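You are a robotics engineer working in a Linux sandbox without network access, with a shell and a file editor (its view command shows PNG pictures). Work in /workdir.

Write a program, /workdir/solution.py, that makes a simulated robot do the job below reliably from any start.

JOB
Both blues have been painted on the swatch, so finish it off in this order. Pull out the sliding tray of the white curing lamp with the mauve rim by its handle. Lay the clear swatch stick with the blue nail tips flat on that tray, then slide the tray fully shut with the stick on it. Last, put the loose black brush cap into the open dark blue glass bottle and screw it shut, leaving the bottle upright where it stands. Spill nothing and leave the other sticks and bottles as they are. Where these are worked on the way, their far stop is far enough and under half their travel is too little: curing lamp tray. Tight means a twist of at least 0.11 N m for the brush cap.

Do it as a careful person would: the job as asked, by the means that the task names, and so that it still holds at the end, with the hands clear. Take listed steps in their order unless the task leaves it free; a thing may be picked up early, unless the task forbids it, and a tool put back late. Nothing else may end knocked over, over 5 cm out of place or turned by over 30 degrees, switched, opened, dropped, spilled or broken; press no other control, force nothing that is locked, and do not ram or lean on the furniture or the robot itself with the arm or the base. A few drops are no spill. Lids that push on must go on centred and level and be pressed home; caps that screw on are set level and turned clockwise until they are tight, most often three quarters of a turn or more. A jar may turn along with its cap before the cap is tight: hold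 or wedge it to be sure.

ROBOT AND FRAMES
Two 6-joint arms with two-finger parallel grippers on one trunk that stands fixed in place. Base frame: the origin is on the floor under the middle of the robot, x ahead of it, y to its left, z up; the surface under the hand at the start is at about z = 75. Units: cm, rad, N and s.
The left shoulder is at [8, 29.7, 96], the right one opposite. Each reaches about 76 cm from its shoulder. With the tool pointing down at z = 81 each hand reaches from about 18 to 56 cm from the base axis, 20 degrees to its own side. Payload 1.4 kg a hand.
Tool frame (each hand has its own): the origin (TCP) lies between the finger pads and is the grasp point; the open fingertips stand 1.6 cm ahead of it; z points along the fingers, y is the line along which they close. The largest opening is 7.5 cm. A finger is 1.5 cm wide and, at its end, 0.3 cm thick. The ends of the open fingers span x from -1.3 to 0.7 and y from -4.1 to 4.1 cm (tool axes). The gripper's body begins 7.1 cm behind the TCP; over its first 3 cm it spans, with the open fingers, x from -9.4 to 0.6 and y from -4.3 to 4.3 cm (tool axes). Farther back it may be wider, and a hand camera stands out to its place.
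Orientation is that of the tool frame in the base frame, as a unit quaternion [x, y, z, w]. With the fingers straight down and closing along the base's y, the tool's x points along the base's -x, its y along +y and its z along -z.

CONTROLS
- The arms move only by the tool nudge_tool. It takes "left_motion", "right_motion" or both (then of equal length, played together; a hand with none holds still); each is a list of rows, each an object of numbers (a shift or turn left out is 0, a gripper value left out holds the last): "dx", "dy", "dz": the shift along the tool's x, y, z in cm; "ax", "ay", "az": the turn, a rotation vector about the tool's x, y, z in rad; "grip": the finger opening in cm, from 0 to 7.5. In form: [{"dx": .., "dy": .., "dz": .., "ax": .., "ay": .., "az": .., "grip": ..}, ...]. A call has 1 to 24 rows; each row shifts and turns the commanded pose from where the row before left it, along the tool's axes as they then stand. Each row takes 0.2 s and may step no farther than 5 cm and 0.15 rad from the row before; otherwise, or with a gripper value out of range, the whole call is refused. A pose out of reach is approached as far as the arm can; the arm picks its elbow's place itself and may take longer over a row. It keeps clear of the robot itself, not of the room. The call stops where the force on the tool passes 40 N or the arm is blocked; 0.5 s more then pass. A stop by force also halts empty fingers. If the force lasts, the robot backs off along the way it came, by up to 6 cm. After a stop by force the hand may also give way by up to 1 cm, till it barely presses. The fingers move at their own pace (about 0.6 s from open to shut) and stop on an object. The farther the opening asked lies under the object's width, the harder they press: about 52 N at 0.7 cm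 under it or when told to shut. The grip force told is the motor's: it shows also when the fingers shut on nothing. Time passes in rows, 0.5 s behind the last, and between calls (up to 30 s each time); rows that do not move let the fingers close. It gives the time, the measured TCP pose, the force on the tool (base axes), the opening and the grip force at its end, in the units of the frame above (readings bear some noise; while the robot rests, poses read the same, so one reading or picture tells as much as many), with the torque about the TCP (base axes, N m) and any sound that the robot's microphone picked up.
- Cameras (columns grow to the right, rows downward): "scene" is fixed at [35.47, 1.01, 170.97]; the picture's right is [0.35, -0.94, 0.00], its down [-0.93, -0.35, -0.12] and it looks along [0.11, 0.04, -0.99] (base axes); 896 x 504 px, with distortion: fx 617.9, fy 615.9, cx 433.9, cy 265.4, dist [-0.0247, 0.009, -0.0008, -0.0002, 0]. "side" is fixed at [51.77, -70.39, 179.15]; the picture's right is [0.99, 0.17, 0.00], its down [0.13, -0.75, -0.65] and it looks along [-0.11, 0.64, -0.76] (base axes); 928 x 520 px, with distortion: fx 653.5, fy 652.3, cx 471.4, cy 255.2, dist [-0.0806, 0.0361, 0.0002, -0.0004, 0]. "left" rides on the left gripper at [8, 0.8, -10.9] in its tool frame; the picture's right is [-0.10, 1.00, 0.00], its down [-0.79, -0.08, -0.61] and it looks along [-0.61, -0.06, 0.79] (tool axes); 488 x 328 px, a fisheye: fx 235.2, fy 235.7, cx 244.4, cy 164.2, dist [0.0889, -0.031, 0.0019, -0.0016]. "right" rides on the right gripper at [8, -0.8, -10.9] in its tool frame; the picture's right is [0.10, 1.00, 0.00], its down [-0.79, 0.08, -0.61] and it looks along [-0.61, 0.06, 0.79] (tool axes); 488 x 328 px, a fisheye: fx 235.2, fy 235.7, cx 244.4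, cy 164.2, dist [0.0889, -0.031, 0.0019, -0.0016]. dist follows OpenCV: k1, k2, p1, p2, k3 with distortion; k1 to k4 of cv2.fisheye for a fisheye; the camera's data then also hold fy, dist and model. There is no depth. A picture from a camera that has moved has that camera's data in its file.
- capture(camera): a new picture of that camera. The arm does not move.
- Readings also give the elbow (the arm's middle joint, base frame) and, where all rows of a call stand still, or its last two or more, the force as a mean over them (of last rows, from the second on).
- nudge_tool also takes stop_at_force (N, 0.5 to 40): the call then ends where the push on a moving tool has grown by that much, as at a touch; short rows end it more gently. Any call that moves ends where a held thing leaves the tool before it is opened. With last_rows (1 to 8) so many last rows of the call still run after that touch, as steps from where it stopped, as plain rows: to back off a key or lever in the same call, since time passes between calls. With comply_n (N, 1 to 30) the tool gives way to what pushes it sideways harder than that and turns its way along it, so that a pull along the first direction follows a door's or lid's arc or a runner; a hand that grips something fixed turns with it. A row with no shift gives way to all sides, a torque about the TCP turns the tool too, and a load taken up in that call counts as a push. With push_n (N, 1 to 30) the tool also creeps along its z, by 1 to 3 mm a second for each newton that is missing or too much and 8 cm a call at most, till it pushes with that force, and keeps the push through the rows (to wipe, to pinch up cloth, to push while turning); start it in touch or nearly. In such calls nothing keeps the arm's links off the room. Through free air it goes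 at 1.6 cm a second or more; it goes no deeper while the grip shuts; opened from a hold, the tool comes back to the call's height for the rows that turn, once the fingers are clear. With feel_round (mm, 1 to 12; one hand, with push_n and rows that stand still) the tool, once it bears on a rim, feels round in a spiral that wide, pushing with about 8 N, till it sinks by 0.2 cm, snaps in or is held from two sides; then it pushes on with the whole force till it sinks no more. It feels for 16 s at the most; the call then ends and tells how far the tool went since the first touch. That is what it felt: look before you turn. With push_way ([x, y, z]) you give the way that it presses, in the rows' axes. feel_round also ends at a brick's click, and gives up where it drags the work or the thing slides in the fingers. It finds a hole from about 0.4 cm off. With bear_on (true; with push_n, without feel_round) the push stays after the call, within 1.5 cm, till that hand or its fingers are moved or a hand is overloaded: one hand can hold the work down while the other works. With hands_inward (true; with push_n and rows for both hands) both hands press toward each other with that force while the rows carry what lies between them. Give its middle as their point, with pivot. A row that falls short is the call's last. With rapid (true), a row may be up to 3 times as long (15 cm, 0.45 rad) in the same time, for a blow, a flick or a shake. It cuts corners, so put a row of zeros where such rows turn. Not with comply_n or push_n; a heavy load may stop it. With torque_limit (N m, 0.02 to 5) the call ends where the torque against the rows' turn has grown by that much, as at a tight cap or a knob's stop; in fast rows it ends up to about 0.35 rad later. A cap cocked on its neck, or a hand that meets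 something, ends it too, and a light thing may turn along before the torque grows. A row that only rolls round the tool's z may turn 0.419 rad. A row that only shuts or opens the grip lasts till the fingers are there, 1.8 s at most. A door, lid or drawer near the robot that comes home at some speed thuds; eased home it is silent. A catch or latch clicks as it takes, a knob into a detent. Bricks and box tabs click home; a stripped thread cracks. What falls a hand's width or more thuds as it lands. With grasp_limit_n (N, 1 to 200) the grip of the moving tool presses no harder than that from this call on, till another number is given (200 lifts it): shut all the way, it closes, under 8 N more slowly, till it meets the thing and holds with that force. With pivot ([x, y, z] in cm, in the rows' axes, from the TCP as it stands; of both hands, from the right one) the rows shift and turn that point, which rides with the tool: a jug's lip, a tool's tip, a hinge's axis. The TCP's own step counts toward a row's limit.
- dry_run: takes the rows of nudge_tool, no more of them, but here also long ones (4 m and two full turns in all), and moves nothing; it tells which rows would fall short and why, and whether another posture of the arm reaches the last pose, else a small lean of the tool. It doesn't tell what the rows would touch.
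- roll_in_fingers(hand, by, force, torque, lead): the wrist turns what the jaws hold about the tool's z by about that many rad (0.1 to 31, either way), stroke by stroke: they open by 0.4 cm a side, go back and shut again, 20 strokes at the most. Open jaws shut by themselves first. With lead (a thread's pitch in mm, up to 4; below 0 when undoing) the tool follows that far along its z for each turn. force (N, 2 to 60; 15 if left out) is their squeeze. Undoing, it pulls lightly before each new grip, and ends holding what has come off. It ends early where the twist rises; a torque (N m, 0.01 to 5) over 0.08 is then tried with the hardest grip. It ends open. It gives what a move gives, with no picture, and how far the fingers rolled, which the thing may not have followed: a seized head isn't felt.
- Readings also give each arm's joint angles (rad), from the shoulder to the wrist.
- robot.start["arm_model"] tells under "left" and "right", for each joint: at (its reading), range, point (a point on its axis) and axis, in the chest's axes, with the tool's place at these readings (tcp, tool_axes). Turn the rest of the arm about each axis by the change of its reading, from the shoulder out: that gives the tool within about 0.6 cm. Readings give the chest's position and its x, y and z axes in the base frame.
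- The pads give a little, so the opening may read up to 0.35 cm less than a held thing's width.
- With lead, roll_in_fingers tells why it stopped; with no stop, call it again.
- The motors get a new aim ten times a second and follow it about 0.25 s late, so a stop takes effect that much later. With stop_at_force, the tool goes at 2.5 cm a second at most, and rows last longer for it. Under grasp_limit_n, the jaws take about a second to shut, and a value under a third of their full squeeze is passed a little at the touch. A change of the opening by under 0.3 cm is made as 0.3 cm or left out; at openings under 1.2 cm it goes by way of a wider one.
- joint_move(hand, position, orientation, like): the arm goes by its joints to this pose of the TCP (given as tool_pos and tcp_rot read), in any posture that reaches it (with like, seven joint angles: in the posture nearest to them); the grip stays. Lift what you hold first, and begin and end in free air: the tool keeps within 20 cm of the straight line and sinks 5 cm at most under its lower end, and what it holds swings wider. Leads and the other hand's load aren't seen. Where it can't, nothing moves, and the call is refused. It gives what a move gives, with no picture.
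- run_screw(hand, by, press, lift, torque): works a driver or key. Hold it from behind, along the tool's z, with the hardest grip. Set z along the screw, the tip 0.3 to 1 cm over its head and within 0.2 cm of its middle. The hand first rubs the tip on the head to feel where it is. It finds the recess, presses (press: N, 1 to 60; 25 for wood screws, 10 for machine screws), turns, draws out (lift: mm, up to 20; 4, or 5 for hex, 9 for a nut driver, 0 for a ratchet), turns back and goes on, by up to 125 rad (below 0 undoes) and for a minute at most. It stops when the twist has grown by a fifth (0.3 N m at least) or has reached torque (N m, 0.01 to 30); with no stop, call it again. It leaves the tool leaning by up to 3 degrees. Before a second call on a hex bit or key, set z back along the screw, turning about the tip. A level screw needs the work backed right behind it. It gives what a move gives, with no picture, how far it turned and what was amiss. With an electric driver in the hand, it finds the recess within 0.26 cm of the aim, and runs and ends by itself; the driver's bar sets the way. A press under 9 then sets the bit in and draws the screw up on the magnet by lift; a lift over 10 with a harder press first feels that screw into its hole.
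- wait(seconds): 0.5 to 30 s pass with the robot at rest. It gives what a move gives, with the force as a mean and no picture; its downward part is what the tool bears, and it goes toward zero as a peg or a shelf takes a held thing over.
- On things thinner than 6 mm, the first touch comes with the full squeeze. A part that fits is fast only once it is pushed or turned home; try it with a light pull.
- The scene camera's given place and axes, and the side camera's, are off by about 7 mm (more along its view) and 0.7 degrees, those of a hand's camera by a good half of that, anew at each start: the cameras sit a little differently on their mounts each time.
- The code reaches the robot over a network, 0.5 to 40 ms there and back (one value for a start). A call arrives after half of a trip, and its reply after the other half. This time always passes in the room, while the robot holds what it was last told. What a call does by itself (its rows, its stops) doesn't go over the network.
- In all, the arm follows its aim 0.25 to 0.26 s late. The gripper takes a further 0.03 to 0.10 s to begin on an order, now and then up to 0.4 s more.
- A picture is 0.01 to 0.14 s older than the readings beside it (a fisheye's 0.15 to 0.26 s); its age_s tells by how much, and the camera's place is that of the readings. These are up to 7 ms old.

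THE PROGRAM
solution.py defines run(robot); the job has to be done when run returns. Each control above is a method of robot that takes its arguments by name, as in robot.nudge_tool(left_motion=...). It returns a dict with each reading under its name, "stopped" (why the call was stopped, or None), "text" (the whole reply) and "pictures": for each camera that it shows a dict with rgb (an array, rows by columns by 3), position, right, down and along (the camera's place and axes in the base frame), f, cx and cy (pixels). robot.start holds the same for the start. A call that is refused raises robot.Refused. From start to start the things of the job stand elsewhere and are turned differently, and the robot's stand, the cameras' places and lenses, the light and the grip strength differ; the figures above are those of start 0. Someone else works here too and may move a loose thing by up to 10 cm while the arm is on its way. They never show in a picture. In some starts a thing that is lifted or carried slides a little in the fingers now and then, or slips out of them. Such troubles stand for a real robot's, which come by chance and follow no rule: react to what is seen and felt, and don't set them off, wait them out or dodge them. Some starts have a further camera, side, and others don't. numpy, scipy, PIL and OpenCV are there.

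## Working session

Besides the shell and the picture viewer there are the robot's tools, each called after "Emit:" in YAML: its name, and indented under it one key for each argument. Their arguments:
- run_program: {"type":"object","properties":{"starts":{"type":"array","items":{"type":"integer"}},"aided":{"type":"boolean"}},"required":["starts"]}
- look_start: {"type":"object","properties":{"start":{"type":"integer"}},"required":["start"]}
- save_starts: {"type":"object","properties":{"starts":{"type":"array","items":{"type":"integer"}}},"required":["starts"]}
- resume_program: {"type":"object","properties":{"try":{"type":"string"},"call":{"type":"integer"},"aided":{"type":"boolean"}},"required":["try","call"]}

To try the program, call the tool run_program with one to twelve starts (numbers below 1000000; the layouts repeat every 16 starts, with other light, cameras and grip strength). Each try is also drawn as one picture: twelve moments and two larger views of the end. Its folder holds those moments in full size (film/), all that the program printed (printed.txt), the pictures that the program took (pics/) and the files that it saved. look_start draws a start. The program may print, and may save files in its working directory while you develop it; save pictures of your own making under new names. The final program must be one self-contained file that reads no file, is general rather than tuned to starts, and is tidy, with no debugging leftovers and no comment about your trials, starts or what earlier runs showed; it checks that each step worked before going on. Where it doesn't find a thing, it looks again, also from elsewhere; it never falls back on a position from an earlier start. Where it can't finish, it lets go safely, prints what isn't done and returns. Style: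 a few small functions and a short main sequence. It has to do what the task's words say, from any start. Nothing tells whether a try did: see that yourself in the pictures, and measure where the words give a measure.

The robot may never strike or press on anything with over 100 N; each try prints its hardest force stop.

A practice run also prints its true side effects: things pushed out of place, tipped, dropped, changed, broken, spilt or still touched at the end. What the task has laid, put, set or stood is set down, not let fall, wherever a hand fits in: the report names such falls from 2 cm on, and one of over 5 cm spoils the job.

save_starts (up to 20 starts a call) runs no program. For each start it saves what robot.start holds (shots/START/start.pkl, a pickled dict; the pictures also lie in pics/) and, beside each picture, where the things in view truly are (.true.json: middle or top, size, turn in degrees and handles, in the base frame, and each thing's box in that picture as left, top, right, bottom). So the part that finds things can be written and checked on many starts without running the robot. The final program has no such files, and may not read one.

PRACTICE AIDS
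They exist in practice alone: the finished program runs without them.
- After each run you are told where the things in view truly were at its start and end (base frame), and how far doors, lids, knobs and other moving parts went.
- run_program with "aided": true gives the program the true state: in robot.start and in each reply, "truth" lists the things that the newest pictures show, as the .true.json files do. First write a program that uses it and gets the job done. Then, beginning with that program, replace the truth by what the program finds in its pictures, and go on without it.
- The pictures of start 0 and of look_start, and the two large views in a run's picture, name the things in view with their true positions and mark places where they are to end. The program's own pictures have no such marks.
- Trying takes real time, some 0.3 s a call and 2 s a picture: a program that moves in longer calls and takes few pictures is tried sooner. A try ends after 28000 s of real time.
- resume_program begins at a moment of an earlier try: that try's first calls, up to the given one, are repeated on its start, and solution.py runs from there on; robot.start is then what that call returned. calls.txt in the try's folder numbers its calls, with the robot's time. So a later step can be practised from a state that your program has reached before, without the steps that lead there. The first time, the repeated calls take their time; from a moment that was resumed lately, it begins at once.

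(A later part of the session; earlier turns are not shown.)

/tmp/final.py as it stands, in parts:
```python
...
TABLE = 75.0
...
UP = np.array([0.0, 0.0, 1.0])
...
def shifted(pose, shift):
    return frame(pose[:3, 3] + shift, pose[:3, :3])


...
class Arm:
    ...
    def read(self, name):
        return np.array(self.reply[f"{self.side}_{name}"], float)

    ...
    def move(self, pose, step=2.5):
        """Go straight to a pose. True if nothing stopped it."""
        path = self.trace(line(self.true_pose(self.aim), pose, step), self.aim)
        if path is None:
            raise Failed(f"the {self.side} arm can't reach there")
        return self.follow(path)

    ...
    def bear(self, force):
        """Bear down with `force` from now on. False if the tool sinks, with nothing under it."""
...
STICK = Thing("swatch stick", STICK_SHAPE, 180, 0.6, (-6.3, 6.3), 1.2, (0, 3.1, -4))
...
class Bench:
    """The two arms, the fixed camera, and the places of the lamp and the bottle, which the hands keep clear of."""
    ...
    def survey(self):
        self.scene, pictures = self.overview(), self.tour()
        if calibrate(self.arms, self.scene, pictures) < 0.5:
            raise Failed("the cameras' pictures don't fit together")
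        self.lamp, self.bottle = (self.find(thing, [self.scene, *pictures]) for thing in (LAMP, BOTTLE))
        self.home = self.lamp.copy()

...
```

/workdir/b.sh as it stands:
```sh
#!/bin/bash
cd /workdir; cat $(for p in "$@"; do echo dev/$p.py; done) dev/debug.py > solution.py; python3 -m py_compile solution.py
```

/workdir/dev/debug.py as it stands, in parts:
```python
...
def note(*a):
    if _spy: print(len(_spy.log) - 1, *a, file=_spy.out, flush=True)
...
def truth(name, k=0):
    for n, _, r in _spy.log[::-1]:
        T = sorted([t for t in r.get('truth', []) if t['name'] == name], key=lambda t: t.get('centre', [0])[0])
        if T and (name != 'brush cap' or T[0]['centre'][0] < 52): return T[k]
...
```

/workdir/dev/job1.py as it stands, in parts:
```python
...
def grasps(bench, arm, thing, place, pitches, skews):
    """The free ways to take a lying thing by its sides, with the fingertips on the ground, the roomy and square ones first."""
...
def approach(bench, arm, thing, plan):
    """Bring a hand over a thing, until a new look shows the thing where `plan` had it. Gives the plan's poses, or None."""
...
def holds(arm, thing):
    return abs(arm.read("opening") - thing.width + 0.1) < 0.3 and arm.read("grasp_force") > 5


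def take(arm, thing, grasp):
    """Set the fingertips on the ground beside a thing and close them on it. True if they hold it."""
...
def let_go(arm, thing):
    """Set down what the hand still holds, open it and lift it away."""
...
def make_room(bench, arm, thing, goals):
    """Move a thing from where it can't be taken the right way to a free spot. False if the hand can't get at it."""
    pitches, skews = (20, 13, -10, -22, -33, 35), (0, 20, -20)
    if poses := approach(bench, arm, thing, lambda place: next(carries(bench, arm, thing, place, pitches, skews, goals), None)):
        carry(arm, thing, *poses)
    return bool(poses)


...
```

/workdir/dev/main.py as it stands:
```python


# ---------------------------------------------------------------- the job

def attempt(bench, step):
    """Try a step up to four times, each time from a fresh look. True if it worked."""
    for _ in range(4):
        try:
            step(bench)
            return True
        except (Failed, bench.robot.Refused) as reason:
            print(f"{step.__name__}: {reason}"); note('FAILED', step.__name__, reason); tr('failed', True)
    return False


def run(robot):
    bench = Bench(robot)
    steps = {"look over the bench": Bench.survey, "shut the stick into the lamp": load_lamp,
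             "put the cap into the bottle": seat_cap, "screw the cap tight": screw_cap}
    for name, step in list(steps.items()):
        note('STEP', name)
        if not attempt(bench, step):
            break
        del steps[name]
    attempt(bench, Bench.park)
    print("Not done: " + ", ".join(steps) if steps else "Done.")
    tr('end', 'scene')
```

View /tmp/v.png

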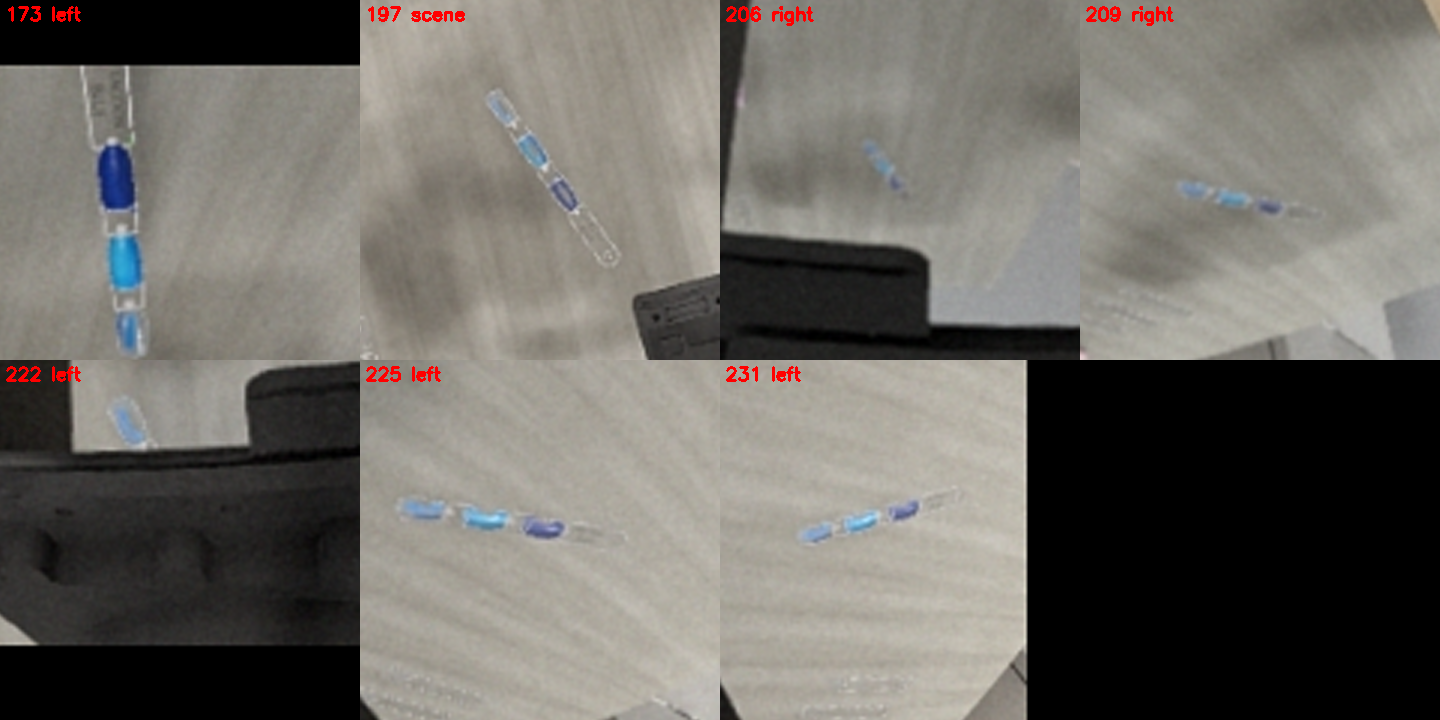

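```bash
cd /workdir && cat > dev/e17.py <<'E'


def run(robot):
    bench = Bench(robot); bench.survey(); arm = bench.left
    thing = STICK._replace(least=0.33)
    goals = [np.array([36, 22, TABLE, yaw]) for yaw in (-70, 110)]
    make_room(bench, arm, thing._replace(slides=True), goals)
    for n in range(12):
        pitch, along, height = [(35, 0, 2.8), (35, -4, 2.8), (35, 0, 0.7), (20, 0, 2.8)][n % 4]
        t = thing._replace(grips=(along,))
        try:
            poses = approach(bench, arm, t, lambda p: next(((g,) for g in grasps(bench, arm, t, p, (pitch,), (0,))), None))
        except Failed as e:
            note('FAILED', e); continue
        if not poses:
            make_room(bench, arm, thing._replace(slides=True), goals); continue
        rec = []
        if take(arm, t, poses[0]):
            arm.bear(0); arm.move(shifted(poses[0], height * UP), 1.2); t0 = arm.reply['time']
            for k in range(16):
                s = truth('blue swatch stick')
                rec.append('%.1f:%.2f/%.0f/%.1f/%d' % (arm.reply['time'] - t0, arm.read('opening'), arm.read('grasp_force'), s['centre'][2] - 75, s['tilt']))
                if not holds(arm, t): break
                arm.reply = robot.wait(seconds=0.8)
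        note('HOLD', pitch, along, height, 'kept' if holds(arm, t) else 'LOST', len(rec), *rec[:2], '..', *rec[-3:])
        let_go(arm, t)
E
./b.sh core calib see bench job1 e17
```

```text
(no output)
```

Emit:
run_program:
  starts: [214,205,111,209]
  aided: true

```text
start 214: the program ran to its end; ended at 814 s after 649 calls; force stops 0; side effects: none; picture: runs/043_start214/film.png
truly, at the start (base frame, cm): curing lamp tray middle [70.7, 14.5, 76.2], slid to 0.0 (shut 0.0, open 12.5); blue swatch stick middle [35.9, 24.7, 75.2], turned 13.0 degrees; curing lamp bed top [72.0, 14.5, 76.2], turned -90.0 degrees; blue polish bottle middle [39.3, -1.8, 77.6], turned -28.0 degrees; brush cap middle [41.7, -10.2, 75.9], turned -90.0 degrees; practice tip stick middle [51.3, 40.3, 75.2], turned -90.0 degrees; thirty second button middle [67.5, 18.1, 84.3], slid to -0.0 (shut 0.0, open 0.2); sixty second button middle [67.5, 14.5, 84.3], slid to -0.0 (shut 0.0, open 0.2); ninety-nine second button middle [67.5, 10.9, 84.3], slid to -0.0 (shut 0.0, open 0.2); practice tip stick middle [54.4, 40.2, 75.2], turned -92.0 degrees; practice tip stick middle [57.5, 39.0, 75.2], turned -89.0 degrees; yellow swatch stick middle [59.5, -2.4, 75.3], turned 179.0 degrees; dryer fan middle [67.6, 37.5, 83.2], turned to -0.0 degrees (shut 0.0, open 360.0); brush cap middle [57.8, -22.4, 76.0], turned -47.0 degrees; gel curing lamp middle [73.0, 14.5, 79.6], turned -90.0 degrees; nail dryer middle [68.0, 37.5, 79.9], turned -90.0 degrees
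truly, at the end (base frame, cm): curing lamp tray middle [70.7, 14.5, 76.2], slid to 0.0 (shut 0.0, open 12.5); blue swatch stick middle [42.6, 19.8, 75.2], turned -63.0 degrees; curing lamp bed top [72.0, 14.5, 76.2], turned -90.0 degrees; blue polish bottle middle [39.3, -1.8, 77.6], turned -28.0 degrees; practice tip stick middle [51.3, 40.3, 75.2], turned -90.0 degrees; thirty second button middle [67.5, 18.1, 84.3], slid to -0.0 (shut 0.0, open 0.2); practice tip stick middle [54.4, 40.2, 75.2], turned -92.0 degrees; sixty second button middle [67.5, 14.5, 84.3], slid to -0.0 (shut 0.0, open 0.2); practice tip stick middle [57.5, 39.0, 75.2], turned -89.0 degrees; ninety-nine second button middle [67.5, 10.9, 84.3], slid to -0.0 (shut 0.0, open 0.2); dryer fan middle [67.6, 37.5, 83.2], turned to -0.0 degrees (shut 0.0, open 360.0); yellow swatch stick middle [59.5, -2.4, 75.3], turned 179.0 degrees; nail dryer middle [68.0, 37.5, 79.9], turned -90.0 degrees; gel curing lamp middle [73.0, 14.5, 79.6], turned -90.0 degrees; brush cap middle [41.7, -10.2, 75.9], turned -90.0 degrees; dryer switch middle [72.4, 31.7, 76.8], turned to -12.0 degrees (shut -12.0, open 12.0)
truly, parts that move: curing lamp tray slides from 0 (shut) to 125 (open) mm: 0 at the start, 0 to 0 on the way, 0 at the end; thirty second button slides from 0 (shut) to 2 (open) mm: -0 at the start, -0 to -0 on the way, -0 at the end; sixty second button slides from 0 (shut) to 2 (open) mm: -0 at the start, -0 to -0 on the way, -0 at the end; ninety-nine second button slides from 0 (shut) to 2 (open) mm: -0 at the start, -0 to -0 on the way, -0 at the end; dryer fan turns from 0 (shut) to 360 (open) degrees: -0 at the start, -0 to -0 on the way, -0 at the end; dryer switch turns from -12 (shut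) to 12 (open) degrees: -12 at the start, -12 to -12 on the way, -12 at the end

start 205: the program ran to its end; ended at 790 s after 641 calls; force stops 0; side effects: none; picture: runs/043_start205/film.png
truly, at the start (base frame, cm): curing lamp tray middle [70.7, 9.5, 76.2], slid to 0.0 (shut 0.0, open 12.5); blue swatch stick middle [44.6, 18.4, 75.2], turned 121.0 degrees; curing lamp bed top [72.0, 9.5, 76.2], turned -90.0 degrees; blue polish bottle middle [37.5, -18.3, 77.6], turned 55.0 degrees; brush cap middle [41.7, -15.2, 75.9], turned -90.0 degrees; brush cap middle [57.8, -27.4, 76.0], turned -47.0 degrees; yellow swatch stick middle [59.5, -7.4, 75.3], turned 179.0 degrees; practice tip stick middle [51.3, 35.3, 75.2], turned -90.0 degrees; thirty second button middle [67.5, 13.1, 84.3], slid to -0.0 (shut 0.0, open 0.2); sixty second button middle [67.5, 9.5, 84.3], slid to -0.0 (shut 0.0, open 0.2); green swatch stick middle [58.1, -31.3, 75.3], turned -177.0 degrees; practice tip stick middle [54.4, 35.2, 75.2], turned -92.0 degrees; ninety-nine second button middle [67.5, 5.9, 84.3], slid to -0.0 (shut 0.0, open 0.2); practice tip stick middle [57.5, 34.0, 75.2], turned -89.0 degrees
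truly, at the end (base frame, cm): curing lamp tray middle [70.7, 9.5, 76.2], slid to 0.0 (shut 0.0, open 12.5); blue swatch stick middle [52.4, 25.3, 75.2], turned 121.0 degrees; curing lamp bed top [72.0, 9.5, 76.2], turned -90.0 degrees; blue polish bottle middle [37.5, -18.3, 77.6], turned 55.0 degrees; practice tip stick middle [51.3, 35.3, 75.2], turned -90.0 degrees; practice tip stick middle [54.4, 35.2, 75.2], turned -92.0 degrees; practice tip stick middle [57.5, 34.0, 75.2], turned -89.0 degrees; dryer fan middle [67.6, 32.5, 83.2], turned to -0.0 degrees (shut 0.0, open 360.0); nail dryer middle [68.0, 32.5, 79.9], turned -90.0 degrees; thirty second button middle [67.5, 13.1, 84.3], slid to -0.0 (shut 0.0, open 0.2); sixty second button middle [67.5, 9.5, 84.3], slid to -0.0 (shut 0.0, open 0.2); dryer switch middle [72.4, 26.7, 76.8], turned to -12.0 degrees (shut -12.0, open 12.0); ninety-nine second button middle [67.5, 5.9, 84.3], slid to -0.0 (shut 0.0, open 0.2); gel curing lamp middle [73.0, 9.5, 79.6], turned -90.0 degrees; nail dryer cord middle [78.6, 38.1, 75.8]; yellow swatch stick middle [59.5, -7.4, 75.3], turned 179.0 degrees
truly, parts that move: curing lamp tray slides from 0 (shut) to 125 (open) mm: 0 at the start, 0 to 0 on the way, 0 at the end; thirty second button slides from 0 (shut) to 2 (open) mm: -0 at the start, -0 to -0 on the way, -0 at the end; sixty second button slides from 0 (shut) to 2 (open) mm: -0 at the start, -0 to -0 on the way, -0 at the end; ninety-nine second button slides from 0 (shut) to 2 (open) mm: -0 at the start, -0 to -0 on the way, -0 at the end; dryer fan turns from 0 (shut) to 360 (open) degrees: -0 at the start, -0 to -0 on the way, -0 at the end; dryer switch turns from -12 (shut) to 12 (open) degrees: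 -12 at the start, -12 to -12 on the way, -12 at the end

start 111: the program ran to its end; ended at 806 s after 642 calls; force stops 0; side effects: none; picture: runs/043_start111/film.png
truly, at the start (base frame, cm): curing lamp tray middle [65.7, 9.5, 76.2], slid to 0.0 (shut 0.0, open 12.5); blue swatch stick middle [39.5, 5.4, 75.2], turned 152.0 degrees; curing lamp bed top [67.0, 9.5, 76.2], turned -90.0 degrees; blue polish bottle middle [42.4, -20.7, 77.6], turned -96.0 degrees; brush cap middle [36.7, -15.2, 75.9], turned -90.0 degrees; yellow swatch stick middle [54.5, -7.4, 75.3], turned 179.0 degrees; brush cap middle [52.8, -27.4, 76.0], turned -47.0 degrees; practice tip stick middle [46.3, 35.3, 75.2], turned -90.0 degrees; thirty second button middle [62.5, 13.1, 84.3], slid to -0.0 (shut 0.0, open 0.2); green swatch stick middle [53.1, -31.3, 75.3], turned -177.0 degrees; sixty second button middle [62.5, 9.5, 84.3], slid to -0.0 (shut 0.0, open 0.2); ninety-nine second button middle [62.5, 5.9, 84.3], slid to -0.0 (shut 0.0, open 0.2); practice tip stick middle [49.4, 35.2, 75.2], turned -92.0 degrees; practice tip stick middle [52.5, 34.0, 75.2], turned -89.0 degrees; blue gel bottle middle [60.4, -28.9, 77.7], turned -4.0 degrees; flowered work mat middle [60.8, -28.0, 75.1], turned -90.0 degrees
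truly, at the end (base frame, cm): curing lamp tray middle [65.7, 9.5, 76.2], slid to 0.0 (shut 0.0, open 12.5); blue swatch stick middle [49.0, 18.7, 75.2], turned 108.0 degrees; blue polish bottle middle [42.4, -20.7, 77.6], turned -96.0 degrees; thirty second button middle [62.5, 13.1, 84.3], slid to -0.0 (shut 0.0, open 0.2); sixty second button middle [62.5, 9.5, 84.3], slid to -0.0 (shut 0.0, open 0.2); ninety-nine second button middle [62.5, 5.9, 84.3], slid to -0.0 (shut 0.0, open 0.2); dryer fan middle [62.6, 32.5, 83.2], turned to -0.0 degrees (shut 0.0, open 360.0); practice tip stick middle [52.5, 34.0, 75.2], turned -89.0 degrees; practice tip stick middle [49.4, 35.2, 75.2], turned -92.0 degrees; practice tip stick middle [46.3, 35.3, 75.2], turned -90.0 degrees; nail dryer middle [63.0, 32.5, 79.9], turned -90.0 degrees; dryer switch middle [67.4, 26.7, 76.8], turned to -12.0 degrees (shut -12.0, open 12.0); gel curing lamp middle [68.0, 9.5, 79.6], turned -90.0 degrees; yellow swatch stick middle [54.5, -7.4, 75.3], turned 179.0 degrees; nail dryer cord middle [73.6, 38.1, 75.8]; pink swatch stick middle [52.8, -42.2, 75.3], turned -179.0 degrees
truly, parts that move: curing lamp tray slides from 0 (shut) to 125 (open) mm: 0 at the start, 0 to 0 on the way, 0 at the end; thirty second button slides from 0 (shut) to 2 (open) mm: -0 at the start, -0 to -0 on the way, -0 at the end; sixty second button slides from 0 (shut) to 2 (open) mm: -0 at the start, -0 to -0 on the way, -0 at the end; ninety-nine second button slides from 0 (shut) to 2 (open) mm: -0 at the start, -0 to -0 on the way, -0 at the end; dryer fan turns from 0 (shut) to 360 (open) degrees: -0 at the start, -0 to -0 on the way, -0 at the end; dryer switch turns from -12 (shut) to 12 (open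) degrees: -12 at the start, -12 to -12 on the way, -12 at the end; cleanser dispenser lid turns from 0 (shut) to 125 (open) degrees: 0 at the start, 0 to 0 on the way, 0 at the end

start 209: the program ran to its end; ended at 714 s after 580 calls; force stops 0; side effects: none; picture: runs/043_start209/film.png
truly, at the start (base frame, cm): curing lamp tray middle [70.7, 4.5, 76.2], slid to 0.0 (shut 0.0, open 12.5); blue swatch stick middle [30.8, 6.5, 75.2], turned -102.0 degrees; curing lamp bed top [72.0, 4.5, 76.2], turned -90.0 degrees; blue polish bottle middle [32.0, -10.4, 77.6], turned -91.0 degrees; brush cap middle [41.7, -20.2, 75.9], turned -90.0 degrees; yellow swatch stick middle [59.5, -12.4, 75.3], turned 179.0 degrees; practice tip stick middle [51.3, 30.3, 75.2], turned -90.0 degrees; brush cap middle [57.8, -32.4, 76.0], turned -47.0 degrees; practice tip stick middle [54.4, 30.2, 75.2], turned -92.0 degrees; spray bottle middle [61.6, 67.0, 100.5], turned -160.0 degrees; ninety-nine second button middle [67.5, 0.9, 84.3], slid to -0.0 (shut 0.0, open 0.2); green swatch stick middle [58.1, -36.3, 75.3], turned -177.0 degrees; practice tip stick middle [57.5, 29.0, 75.2], turned -89.0 degrees; sixty second button middle [67.5, 4.5, 84.3], slid to -0.0 (shut 0.0, open 0.2); thirty second button middle [67.5, 8.1, 84.3], slid to -0.0 (shut 0.0, open 0.2); blue gel bottle middle [65.4, -33.9, 77.7], turned -4.0 degrees
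truly, at the end (base frame, cm): curing lamp tray middle [70.7, 4.5, 76.2], slid to 0.0 (shut 0.0, open 12.5); blue swatch stick middle [42.6, 30.4, 75.2], turned -62.0 degrees; blue polish bottle middle [32.0, -10.4, 77.6], turned -91.0 degrees; practice tip stick middle [51.3, 30.3, 75.2], turned -90.0 degrees; practice tip stick middle [54.4, 30.2, 75.2], turned -92.0 degrees; practice tip stick middle [57.5, 29.0, 75.2], turned -89.0 degrees; dryer fan middle [67.6, 27.5, 83.2], turned to -0.0 degrees (shut 0.0, open 360.0); nail dryer middle [68.0, 27.5, 79.9], turned -90.0 degrees; dryer switch middle [72.4, 21.7, 76.8], turned to -12.0 degrees (shut -12.0, open 12.0); brush cap middle [41.7, -20.2, 75.9], turned -90.0 degrees; thirty second button middle [67.5, 8.1, 84.3], slid to -0.0 (shut 0.0, open 0.2); sixty second button middle [67.5, 4.5, 84.3], slid to -0.0 (shut 0.0, open 0.2); brush cap middle [57.8, -32.4, 76.0], turned -47.0 degrees; pink swatch stick middle [57.8, -47.2, 75.3], turned -179.0 degrees; green swatch stick middle [58.1, -36.3, 75.3], turned -177.0 degrees; nail dryer cord middle [78.6, 33.1, 75.8]
truly, parts that move: curing lamp tray slides from 0 (shut) to 125 (open) mm: 0 at the start, 0 to 0 on the way, 0 at the end; ninety-nine second button slides from 0 (shut) to 2 (open) mm: -0 at the start, -0 to -0 on the way, -0 at the end; sixty second button slides from 0 (shut) to 2 (open) mm: -0 at the start, -0 to -0 on the way, -0 at the end; thirty second button slides from 0 (shut) to 2 (open) mm: -0 at the start, -0 to -0 on the way, -0 at the end; dryer fan turns from 0 (shut) to 360 (open) degrees: -0 at the start, -0 to -0 on the way, -0 at the end; dryer switch turns from -12 (shut) to 12 (open) degrees: -12 at the start, -12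 to -12 on the way, -12 at the end
```

```bash
cd /workdir; for s in 214 205 111 209; do echo == $s; grep -h "HOLD\|FAILED\|STOP" runs/043_start$s/notes.txt | cut -c1-170; tail -3 runs/043_start$s/printed.txt; done
```

```text
== 214
111 HOLD 35 0 2.8 kept 16 0.0:1.01/8/3.4/1 1.3:1.01/8/3.4/1 .. 17.1:1.01/8/3.5/1 18.4:1.01/8/3.5/1 19.7:1.01/8/3.5/1
160 HOLD 35 -4 2.8 kept 16 0.0:1.13/22/3.2/1 1.3:1.13/22/3.2/1 .. 17.1:1.13/22/3.2/1 18.4:1.13/21/3.2/1 19.7:1.13/22/3.2/1
208 HOLD 35 0 0.7 kept 16 0.0:1.01/12/1.3/1 1.3:1.01/11/1.3/1 .. 17.1:1.01/11/1.4/1 18.4:1.01/11/1.4/1 19.7:1.01/11/1.4/1
253 HOLD 20 0 2.8 kept 16 0.0:0.97/27/3.5/1 1.3:0.97/27/3.5/1 .. 17.1:0.97/27/3.6/2 18.4:0.97/26/3.6/2 19.7:0.97/27/3.7/2
302 HOLD 35 0 2.8 kept 16 0.0:1.01/12/3.3/5 1.3:1.01/12/3.3/5 .. 17.1:1.01/13/3.3/5 18.4:1.01/13/3.4/5 19.7:1.01/13/3.4/5
351 HOLD 35 -4 2.8 kept 16 0.0:1.13/22/3.5/1 1.3:1.13/23/3.5/1 .. 17.0:1.13/22/3.6/1 18.3:1.13/22/3.6/1 19.6:1.13/22/3.6/1
400 HOLD 35 0 0.7 kept 16 0.0:1.01/9/1.3/1 1.3:1.01/10/1.3/1 .. 17.1:1.01/9/1.4/1 18.4:1.01/10/1.4/1 19.7:1.01/10/1.4/1
445 HOLD 20 0 2.8 kept 16 0.0:1.01/25/3.3/1 1.3:1.01/24/3.3/1 .. 17.1:1.01/25/3.4/1 18.4:1.01/24/3.4/1 19.7:1.01/24/3.4/1
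494 HOLD 35 0 2.8 kept 16 0.0:1.01/9/3.6/1 1.3:1.01/9/3.6/1 .. 17.1:1.01/9/3.7/1 18.4:1.01/9/3.7/1 19.7:1.01/9/3.7/1
543 HOLD 35 -4 2.8 kept 16 0.0:1.13/21/2.1/18 1.3:1.13/22/2.2/18 .. 17.0:1.13/21/2.3/18 18.4:1.13/21/2.3/18 19.7:1.13/21/2.3/18
592 HOLD 35 0 0.7 kept 16 0.0:1.01/11/1.3/1 1.3:1.01/10/1.3/1 .. 17.0:1.01/11/1.5/1 18.3:1.01/11/1.5/1 19.6:1.01/11/1.5/1
637 HOLD 20 0 2.8 kept 16 0.0:1.05/12/3.5/1 1.3:1.05/11/3.6/1 .. 17.1:1.05/12/3.7/1 18.4:1.05/12/3.7/1 19.7:1.05/11/3.7/1
== 205
109 HOLD 35 0 2.8 kept 16 0.0:0.96/29/3.2/0 1.3:0.96/29/3.2/0 .. 17.0:0.96/29/3.3/0 18.3:0.96/29/3.3/1 19.6:0.96/29/3.3/1
113 STOP nudge_tool stopped in row 3 (left hand): the held thing left the tool; the commanded pose is now the measured one
157 HOLD 35 -4 2.8 kept 16 0.0:1.13/25/3.4/1 1.4:1.13/25/3.4/1 .. 17.0:1.13/25/3.5/1 18.3:1.13/25/3.5/1 19.6:1.13/25/3.5/1
206 HOLD 35 0 0.7 kept 16 0.0:0.96/31/1.0/0 1.3:0.96/32/1.0/0 .. 16.9:0.96/32/1.2/0 18.2:0.96/32/1.2/0 19.5:0.96/32/1.2/0
208 STOP nudge_tool stopped in row 3 (left hand): the held thing left the tool; the commanded pose is now the measured one
250 HOLD 20 0 2.8 kept 16 0.0:1.01/12/3.1/1 1.3:1.01/12/3.1/1 .. 16.9:1.01/12/3.2/1 18.2:1.01/12/3.3/1 19.5:1.01/12/3.3/1
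254 STOP nudge_tool stopped in row 3 (left hand): the held thing left the tool; the commanded pose is now the measured one
297 HOLD 35 0 2.8 kept 16 0.0:0.96/26/3.4/1 1.3:0.96/26/3.4/1 .. 16.9:0.96/27/3.5/1 18.2:0.96/26/3.5/1 19.5:0.96/27/3.5/1
346 HOLD 35 -4 2.8 kept 16 0.0:1.15/24/3.3/1 1.3:1.15/25/3.3/1 .. 17.0:1.15/25/3.4/1 18.3:1.15/25/3.4/1 19.5:1.15/25/3.4/1
395 HOLD 35 0 0.7 kept 16 0.0:1.01/11/0.9/0 1.3:1.01/12/1.0/0 .. 16.9:1.01/12/1.1/0 18.2:1.01/12/1.1/0 19.5:1.01/12/1.2/0
439 HOLD 20 0 2.8 kept 16 0.0:1.01/13/3.2/1 1.3:1.01/13/3.2/1 .. 16.9:1.01/12/3.4/1 18.2:1.01/12/3.4/1 19.5:1.01/13/3.4/1
488 HOLD 35 0 2.8 kept 16 0.0:0.96/29/3.3/1 1.3:0.96/29/3.3/1 .. 16.9:0.96/28/3.4/1 18.2:0.96/29/3.4/1 19.5:0.96/29/3.4/1
537 HOLD 35 -4 2.8 kept 16 0.0:1.13/27/3.5/0 1.3:1.13/26/3.5/0 .. 17.0:1.13/26/3.6/1 18.3:1.13/26/3.6/1 19.6:1.13/26/3.6/1
586 HOLD 35 0 0.7 kept 16 0.0:0.96/30/1.0/0 1.4:0.96/30/1.0/0 .. 17.0:0.96/30/1.2/0 18.3:0.96/30/1.2/0 19.6:0.96/30/1.2/0
630 HOLD 20 0 2.8 kept 16 0.0:0.96/31/3.1/0 1.3:0.96/31/3.1/0 .. 16.9:0.96/31/3.2/1 18.2:0.96/30/3.3/1 19.5:0.96/30/3.3/1
== 111
111 HOLD 35 0 2.8 kept 16 0.0:1.01/10/3.4/0 1.3:1.01/9/3.4/1 .. 17.0:1.01/10/3.5/1 18.3:1.01/9/3.5/1 19.6:1.01/10/3.5/1
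160 HOLD 35 -4 2.8 kept 16 0.0:1.12/25/3.3/1 1.3:1.12/24/3.3/1 .. 17.0:1.12/25/3.4/1 18.3:1.12/25/3.4/1 19.6:1.12/25/3.4/1
209 HOLD 35 0 0.7 kept 16 0.0:0.98/29/1.0/0 1.3:0.98/29/1.1/1 .. 17.0:0.98/29/1.3/1 18.3:0.98/29/1.3/1 19.6:0.98/29/1.3/1
253 HOLD 20 0 2.8 kept 16 0.0:1.01/10/3.4/1 1.3:1.01/11/3.5/1 .. 17.0:1.01/10/3.5/1 18.3:1.01/12/3.6/1 19.6:1.01/11/3.6/1
302 HOLD 35 0 2.8 kept 16 0.0:1.01/9/3.3/1 1.3:1.01/9/3.3/1 .. 17.0:1.01/9/3.4/1 18.3:1.01/8/3.4/1 19.7:1.01/8/3.4/1
351 HOLD 35 -4 2.8 kept 16 0.0:1.12/24/3.3/1 1.3:1.12/25/3.3/1 .. 17.0:1.12/25/3.4/1 18.3:1.12/25/3.4/1 19.6:1.12/25/3.4/1
400 HOLD 35 0 0.7 kept 16 0.0:1.01/9/1.0/0 1.4:1.01/9/1.0/0 .. 17.0:1.01/9/1.1/1 18.3:1.01/9/1.2/1 19.7:1.01/10/1.2/1
444 HOLD 20 0 2.8 kept 16 0.0:1.01/11/3.3/2 1.3:1.01/12/3.3/2 .. 16.9:1.01/11/3.4/2 18.3:1.01/12/3.4/2 19.6:1.01/11/3.4/2
493 HOLD 35 0 2.8 kept 16 0.0:1.01/11/3.2/1 1.3:1.01/11/3.3/1 .. 17.0:1.01/11/3.4/1 18.3:1.01/11/3.4/1 19.6:1.01/11/3.4/1
541 HOLD 35 -4 2.8 kept 16 0.0:1.15/25/3.3/1 1.4:1.15/25/3.3/1 .. 17.0:1.15/24/3.5/1 18.4:1.15/25/3.5/1 19.7:1.15/25/3.5/1
590 HOLD 35 0 0.7 kept 16 0.0:0.98/28/0.9/0 1.3:0.98/28/0.9/0 .. 17.0:0.98/28/1.1/1 18.3:0.98/28/1.1/1 19.6:0.98/28/1.1/1
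634 HOLD 20 0 2.8 kept 16 0.0:1.01/11/3.2/1 1.3:1.01/12/3.2/1 .. 17.0:1.01/12/3.4/1 18.3:1.01/11/3.4/1 19.6:1.01/12/3.4/1
636 STOP nudge_tool stopped in row 1 (left hand): the held thing left the tool; the commanded pose is now the measured one
== 209
96 STOP nudge_tool stopped in row 3 (left hand): the held thing left the tool; the commanded pose is now the measured one
96 HOLD 35 0 2.8 LOST 1 0.0:0.89/0/0.2/0 .. 0.0:0.89/0/0.2/0
137 HOLD 35 -4 2.8 kept 16 0.0:1.15/25/3.3/1 1.3:1.15/25/3.3/1 .. 17.2:1.15/25/3.4/1 18.5:1.15/24/3.4/2 19.8:1.15/25/3.4/2
186 HOLD 35 0 0.7 kept 16 0.0:1.04/10/1.1/1 1.3:1.04/10/1.1/1 .. 17.1:1.04/10/1.2/1 18.4:1.04/10/1.2/1 19.7:1.04/10/1.2/1
230 HOLD 20 0 2.8 kept 16 0.0:1.04/11/3.2/5 1.4:1.04/11/3.2/5 .. 17.2:1.04/11/3.3/5 18.5:1.04/10/3.3/5 19.8:1.04/11/3.3/5
279 HOLD 35 0 2.8 kept 16 0.0:1.00/9/3.4/5 1.3:1.00/9/3.4/5 .. 17.1:1.00/9/3.5/5 18.4:1.00/10/3.5/5 19.7:1.00/9/3.5/5
310 HOLD 35 -4 2.8 LOST 0 ..
336 HOLD 35 0 0.7 LOST 1 0.0:1.07/0/1.2/7 .. 0.0:1.07/0/1.2/7
377 HOLD 20 0 2.8 kept 16 0.0:1.04/10/3.4/1 1.3:1.04/10/3.4/1 .. 17.1:1.04/11/3.5/1 18.4:1.04/10/3.5/1 19.8:1.04/10/3.5/1
426 HOLD 35 0 2.8 kept 16 0.0:1.04/12/3.3/1 1.3:1.04/11/3.3/1 .. 17.1:1.04/12/3.4/1 18.4:1.04/12/3.4/1 19.7:1.04/12/3.4/1
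475 HOLD 35 -4 2.8 kept 16 0.0:1.15/24/3.4/1 1.3:1.15/24/3.4/1 .. 17.1:1.15/24/3.4/2 18.5:1.15/24/3.5/2 19.8:1.15/24/3.5/2
524 HOLD 35 0 0.7 kept 16 0.0:0.96/30/1.2/0 1.3:0.96/30/1.2/0 .. 17.1:0.96/30/1.3/1 18.5:0.96/29/1.3/1 19.8:0.96/29/1.3/1
568 HOLD 20 0 2.8 kept 16 0.0:0.96/29/3.2/1 1.3:0.96/30/3.3/1 .. 17.1:0.96/30/3.4/1 18.4:0.96/30/3.4/1 19.7:0.96/29/3.4/1
```

```bash
cd /workdir && ls && ls dev && cat b.sh && cat final.py && wc -l dev/core.py dev/calib.py dev/see.py dev/bench.py dev/job1.py dev/job2.py dev/main.py
```

```text
__pycache__
b.sh
dev
final.py
geo.py
n.sh
ov.py
pics
plot.py
recal.py
runs
s.sh
shots
showlog.py
solution.py
start0
truth.py
bench.py
cache.py
calib.py
calls.py
capt.py
capv.py
cmd.py
core.py
debug.py
e1.py
e10.py
e11.py
e12.py
e13.py
e14.py
e15.py
e16.py
e17.py
e2.py
e3.py
e4.py
e5.py
e6.py
e7.py
e8.py
e9.py
fit.py
fit2.py
gauge.py
grasp.py
ins.py
job1.py
job2.py
joints.py
jq.py
layouts.py
lib0.py
main.py
mc_cap.py
mc_drop.py
mc_side.py
mc_stick.py
neck.py
neck2.py
neck3.py
neck4.py
neck5.py
off.py
pnp.py
pullforce.py
reg.py
scn.py
see.py
stiff.py
stiff2.py
survey_run.py
takes.py
terms.py
tfind.py
tfind2.py
tips.py
tline.py
tline2.py
tline3.py
tq.py
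track.py
troll.py
tsee.py
views.py
win.py
win2.py
#!/bin/bash
cd /workdir; cat $(for p in "$@"; do echo dev/$p.py; done) dev/debug.py > solution.py; python3 -m py_compile solution.py
"""Builds the finished solution.py from the parts in dev/, without the development calls."""
import ast, re, sys
src = "".join(open(f"/workdir/dev/{p}.py").read() for p in "core calib see bench job1 job2 main".split())
lines = src.split("\n")
cuts = [n for n in ast.walk(ast.parse(src)) if isinstance(n, ast.Expr) and isinstance(n.value, ast.Call)
        and isinstance(n.value.func, ast.Name) and n.value.func.id in ("note", "keep", "tr", "lampstate")]
for n in sorted(cuts, key=lambda n: (-n.lineno, -n.col_offset)):
    assert n.lineno == n.end_lineno
    l = lines[n.lineno - 1]
    l = l[:n.col_offset].rstrip().rstrip(";") + l[n.end_col_offset:]
    lines[n.lineno - 1] = l if l.strip() else None
out = "\n".join(l for l in lines if l is not None)
compile(out, "solution.py", "exec")
open(sys.argv[1] if len(sys.argv) > 1 else "/workdir/solution.py", "w").write(out)
print(len(out.split("\n")), "lines; longest", max(map(len, out.split("\n"))))
  402 dev/core.py
  108 dev/calib.py
  128 dev/see.py
  100 dev/bench.py
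  270 dev/job1.py
  210 dev/job2.py
   27 dev/main.py
 1245 total
```

```bash
cd /workdir && cat dev/job1.py
```

```text
# ---------------------------------------------------------------- taking up and laying down

def view(arm, target, height, back, yaw, pitch, aside=0):
    """The tool's pose that has its camera `height` over a target and `back` from it, with the hand turned `aside`."""
    pose = tool_pose([0, 0, 0], yaw + aside, pitch)
    return shifted(pose, target[:3] + height * UP - back * heading(yaw) - (pose @ arm.camera)[:3, 3])


def overlook(arm, grasp, place):
    """A pose over a grasp, tilted back until the hand's camera has the thing's place well in view."""
    for tilt in np.arange(0, 0.9, 0.06):
        pose = raised(grasp @ frame([0, 0, 0], turn([0, tilt, 0])))
        _, down, ahead = apply(np.linalg.inv(pose @ arm.camera), place[:3])
        if down > -0.54 * ahead:
            break
    return pose


def spine(thing, place):
    """Points along a lying thing."""
    return apply(stand(place), slab(np.linspace(*thing.ends, 9), (0,), (0.2,)))


def grasps(bench, arm, thing, place, pitches, skews):
    """The free ways to take a lying thing by its sides, with the fingertips on the ground, the roomy and square ones first."""
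    for skew, room, along, pitch, flip in product(skews, (1.6, 0.5), thing.grips, pitches, thing.flips):
        corner = TIP if pitch >= 0 else TIP - [1.1, 0, 0]
        pose = tool_pose(place[:3] + along * heading(place[3]), place[3] + flip + skew, pitch, corner)
        pose = shifted(pose, -0.4 * np.sign(pitch) * heading(place[3] + flip + skew))
        if bench.free(arm, [overlook(arm, pose, place), shifted(pose, 2.5 * UP), pose], hull(thing.width + room)):
            yield pose


def carries(bench, arm, thing, place, pitches, skews, goals):
    """The free ways to move a lying thing to one of the goals: the tool's poses to take it and to lay it."""
    for grasp in grasps(bench, arm, thing, place, pitches, skews):
        load = np.vstack([hull(thing.width + 0.5), apply(np.linalg.inv(grasp), spine(thing, place))])
        for goal in goals:
            end = stand(goal) @ np.linalg.inv(stand(place)) @ grasp
            if bench.free(arm, [end, raised(end)], hull(thing.width + 1.6)) and bench.free(arm, [*lifted(thing, grasp, end), end], load):
                yield grasp, end


def lifted(thing, grasp, end):
    """The poses over `grasp` and `end` between which a thing is carried. One that slides and stays level isn't lifted."""
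    step = end[2, 3] - grasp[2, 3]
    lift = 0.0 if thing.slides and abs(step) < 0.5 else 1.6
    return shifted(grasp, (max(step, 0) + lift) * UP), shifted(end, (max(-step, 0) + lift) * UP)


def approach(bench, arm, thing, plan):
    """Bring a hand over a thing, until a new look shows the thing where `plan` had it. Gives the plan's poses, or None."""
    place = bench.lying(thing)
    for _ in range(5):
        if not (poses := plan(place)):
            return None
        arm.grip(7.5)
        arm.travel(above := overlook(arm, poses[0], place))
        score, seen = locate(arm.look(), thing.shape, place, 11)
        note('approach', thing.name, score, seen, place)
        if score < thing.least:
            seen = bench.lying(thing)
            arm.travel(above)
        if np.linalg.norm(spine(thing, seen) - spine(thing, place), axis=1).max() < 0.6:
            return stand(seen) @ np.linalg.inv(stand(place)) @ poses[0], *poses[1:]
        place = seen
    raise Failed(f"the {thing.name} doesn't show the same place twice")


def holds(arm, thing):
    return abs(arm.read("opening") - thing.width + 0.1) < 0.3 and arm.read("grasp_force") > 5


def take(arm, thing, grasp):
    """Set the fingertips on the ground beside a thing and close them on it. True if they hold it."""
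    arm.grip(thing.width + 1.6)
    arm.move(shifted(grasp, 2.5 * UP))
    arm.glide(shifted(grasp, 0.5 * UP))
    arm.move(shifted(grasp, -0.2 * UP), 0.25)
    arm.bear(2)
    note('touch', apply(arm.pose(), TIP) - apply(grasp, TIP), arm.read('force'))
    arm.grip(thing.width - 0.33)
    note('took', arm.read('opening'), arm.read('grasp_force'), apply(arm.pose(), TIP) - apply(grasp, TIP))
    return holds(arm, thing)


def let_go(arm, thing):
    """Set down what the hand still holds, open it and lift it away."""
    if holds(arm, thing):
        arm.bear(0)
        arm.lower(6)
        note('laid', apply(arm.pose(), TIP), arm.read('force'))
    arm.grip(thing.width + 1.6)
    arm.bear(0)
    arm.move(shifted(arm.true_pose(arm.aim), 3 * UP))
    arm.rise()
    arm.grip(7.5)


def carry(arm, thing, grasp, end):
    """Take a thing at one pose and lay it down at another."""
    over_grasp, over_end = lifted(thing, grasp, end)
    try:
        if not take(arm, thing, grasp):
            return
        if over_end[2, 3] < end[2, 3] + 0.5:
            arm.move(shifted(end, -0.2 * UP), 1.2)
        elif arm.bear(0) and arm.move(over_grasp, 1.2) and arm.move(over_end, 1.2) and holds(arm, thing):
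            arm.glide(shifted(end, 0.6 * UP))
    finally:
        let_go(arm, thing)


def make_room(bench, arm, thing, goals):
    """Move a thing from where it can't be taken the right way to a free spot. False if the hand can't get at it."""
    pitches, skews = (20, 13, -10, -22, -33, 35), (0, 20, -20)
    if poses := approach(bench, arm, thing, lambda place: next(carries(bench, arm, thing, place, pitches, skews, goals), None)):
        carry(arm, thing, *poses)
    return bool(poses)


# ---------------------------------------------------------------- the tray and the stick

def sight(arm, name, shape, places, reach):
    """Look at a part of the lamp from in front, at each place where it may be. Gives its place."""
    for yaw, place in product((-15, 0, -30), places):
        arm.travel(view(arm, place, 20, 15, place[3] + yaw, 34))
        score, seen = locate(arm.look(), shape, place, reach, 10)
        note('sight', name, score, seen)
        if score > 0.63:
            return seen
    raise Failed(f"the {name} can't be found")


def measure_tray(bench):
    """Look where the lamp stands and how far its tray is out. Gives the handle's place."""
    bench.lamp = sight(bench.left, "lamp's rim", RIM_SHAPE, [bench.lamp, bench.by_lamp(-6, 0, 0)], 6)
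    handle = sight(bench.left, "tray's handle", HANDLE_SHAPE, [bench.by_lamp(-out, 0, 0) for out in (bench.pulled, 6, 0, 12)], 3.5)
    bench.lamp[3] = handle[3]
    bench.pulled = (bench.lamp - handle)[:3] @ heading(handle[3])
    note('pulled', bench.pulled)
    return handle


@contextmanager
def holding_lamp(bench):
    """Bear down on the lamp's top with the right hand, beside the buttons, so that the lamp stays where it is."""
    arm = bench.right
    poses = [tool_pose(bench.by_lamp(5.2 + bench.dragged(), -6.4, 9.2)[:3], yaw, 69, TIP) for yaw in (62, 55, 48, 40)]
    pose = next((pose for pose in poses if arm.reaches([raised(pose), pose])), poses[-1])
    arm.grip(0, 10)
    try:
        arm.travel(shifted(pose, 2 * UP))
        arm.glide(pose)
        if not arm.bear(9):
            raise Failed("the lamp can't be held")
        note('hold', apply(arm.pose(), TIP), apply(arm.pose(), TIP) - apply(pose, TIP), arm.read('force'))
        yield
        note('held', apply(arm.pose(), TIP), arm.read('force'))
    finally:
        bench.left.relax()
        arm.relax()
        arm.park()
        arm.grip(7.5)


def slide_tray(bench, handle, out):
    """Take the handle by its two ends and slide the tray until it is `out` cm out, or shut and pushed home."""
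    arm, way = bench.left, bench.pulled - out
    depth, force, beyond = (1.0, 6.5, -0.3) if out else (0.7, 2, max(bench.dragged(), 1))

    def at(x, z=0.0):
        return tool_pose(apply(stand(handle), [x + depth, 0, z + 0.5]), handle[3], 41, TIP)

    arm.travel(at(-4.5, 1.5))
    try:
        arm.glide(at(-2.5, 0.7), lag=2)
        arm.glide(at(0))
        if abs(arm.grip(0, 40) - 6.5) < 0.25:
            with holding_lamp(bench):
                arm.bear(force)
                if arm.glide(at(np.sign(way) * max(abs(way) - 1.2, 0)), 0.7, 2.5, 4.5):
                    arm.glide(at(way + beyond), 0.3, 1.5, 4.5)
                lampstate(bench, 'all')
    finally:
        arm.grip(7.5)
        arm.move(shifted(arm.pose(), -2.5 * heading(handle[3]) + UP))


def move_tray(bench, out, least, most):
    """Slide the tray to `out`, until it is seen to stand from `least` to `most` cm out."""
    for _ in range(4):
        handle = measure_tray(bench)
        if least < bench.pulled < most:
            return
        slide_tray(bench, handle, out)
        bench.pulled = out
    raise Failed("the tray doesn't slide all the way")


def shift_stick(bench):
    """Move the stick to a free spot. Where the open tray keeps the hand from it, the tray is shut meanwhile."""
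    goals = [np.array([x, bench.lamp[1] + 14, TABLE, yaw + flip]) for x, yaw, flip in product((36, 32), (-70, -90), (0, 180))]
    if make_room(bench, bench.left, STICK._replace(grips=(*STICK.grips, 5.5, -5.5), slides=True), goals):
        return
    if bench.pulled < 2 or bench.over_tray(spine(STICK, bench.find(STICK))).any():
        raise Failed("the hand can't get at the stick")
    bench.loaded = False
    move_tray(bench, 0, -1, 2)
    shift_stick(bench)
    open_tray(bench)


def in_the_way(bench):
    x, y, _ = bench.from_lamp(spine(STICK, bench.find(STICK)))
    return np.any((x > -PULL - 2.5) & (abs(y) < 9.3))


def open_tray(bench):
    """Pull the tray out, with the stick out of its way."""
    for _ in range(4):
        if bench.loaded or not in_the_way(bench):
            return move_tray(bench, PULL, PULL - 1.7, PULL + 2)
        shift_stick(bench)
    raise Failed("the stick stays in the tray's way")


def stick_plan(bench, place):
    """How to carry the stick onto the bed. One that lies partly over the tray may also be taken at the bed's height."""
    goals = [bench.by_lamp(9.3 - bench.pulled, 0, BED, yaw + flip) for yaw in (-50, -40, -60, -30) for flip in (0, 180)]
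    places = [place, np.r_[place[:2], TABLE + BED, place[3]]] if bench.over_tray(spine(STICK, place)).any() else [place]
    return next((poses for place in places for poses in carries(bench, bench.left, STICK, place, (35,), (0,), goals)), None)


def on_tray(bench):
    """Whether the left hand's camera sees the whole stick lie on the tray's bed."""
    arm, bed = bench.left, bench.by_lamp(9.3 - bench.pulled, 0, BED)
    arm.travel(view(arm, bed, 21, 21, bed[3] - 15, 26))
    score, place = locate(arm.look(), STICK.shape, bed, 7)
    x, y, _ = bench.from_lamp(spine(STICK, place))
    note('on bed', score, (x + bench.pulled).min(), (x + bench.pulled).max(), y.min(), y.max(), place[3])
    return score > STICK.least and np.all((abs(x + bench.pulled - 10.2) < 6.6) & (abs(y) < 6.9))


def lay_stick(bench):
    for _ in range(7):
        if bench.loaded and on_tray(bench):
            return
        if poses := approach(bench, bench.left, STICK, lambda place: stick_plan(bench, place)):
            carry(bench.left, STICK, *poses)
            bench.loaded = True
        else:
            shift_stick(bench)
    raise Failed("the stick doesn't get onto the tray")


def shut_tray(bench):
    move_tray(bench, 0, -1, 0.1)
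    place = spot(STICK, [bench.overview()])
    if place is not None and not bench.over_tray(place):
        bench.loaded = False
        raise Failed("the stick has come off the tray")


def load_lamp(bench):
    open_tray(bench)
    lay_stick(bench)
    shut_tray(bench)
```

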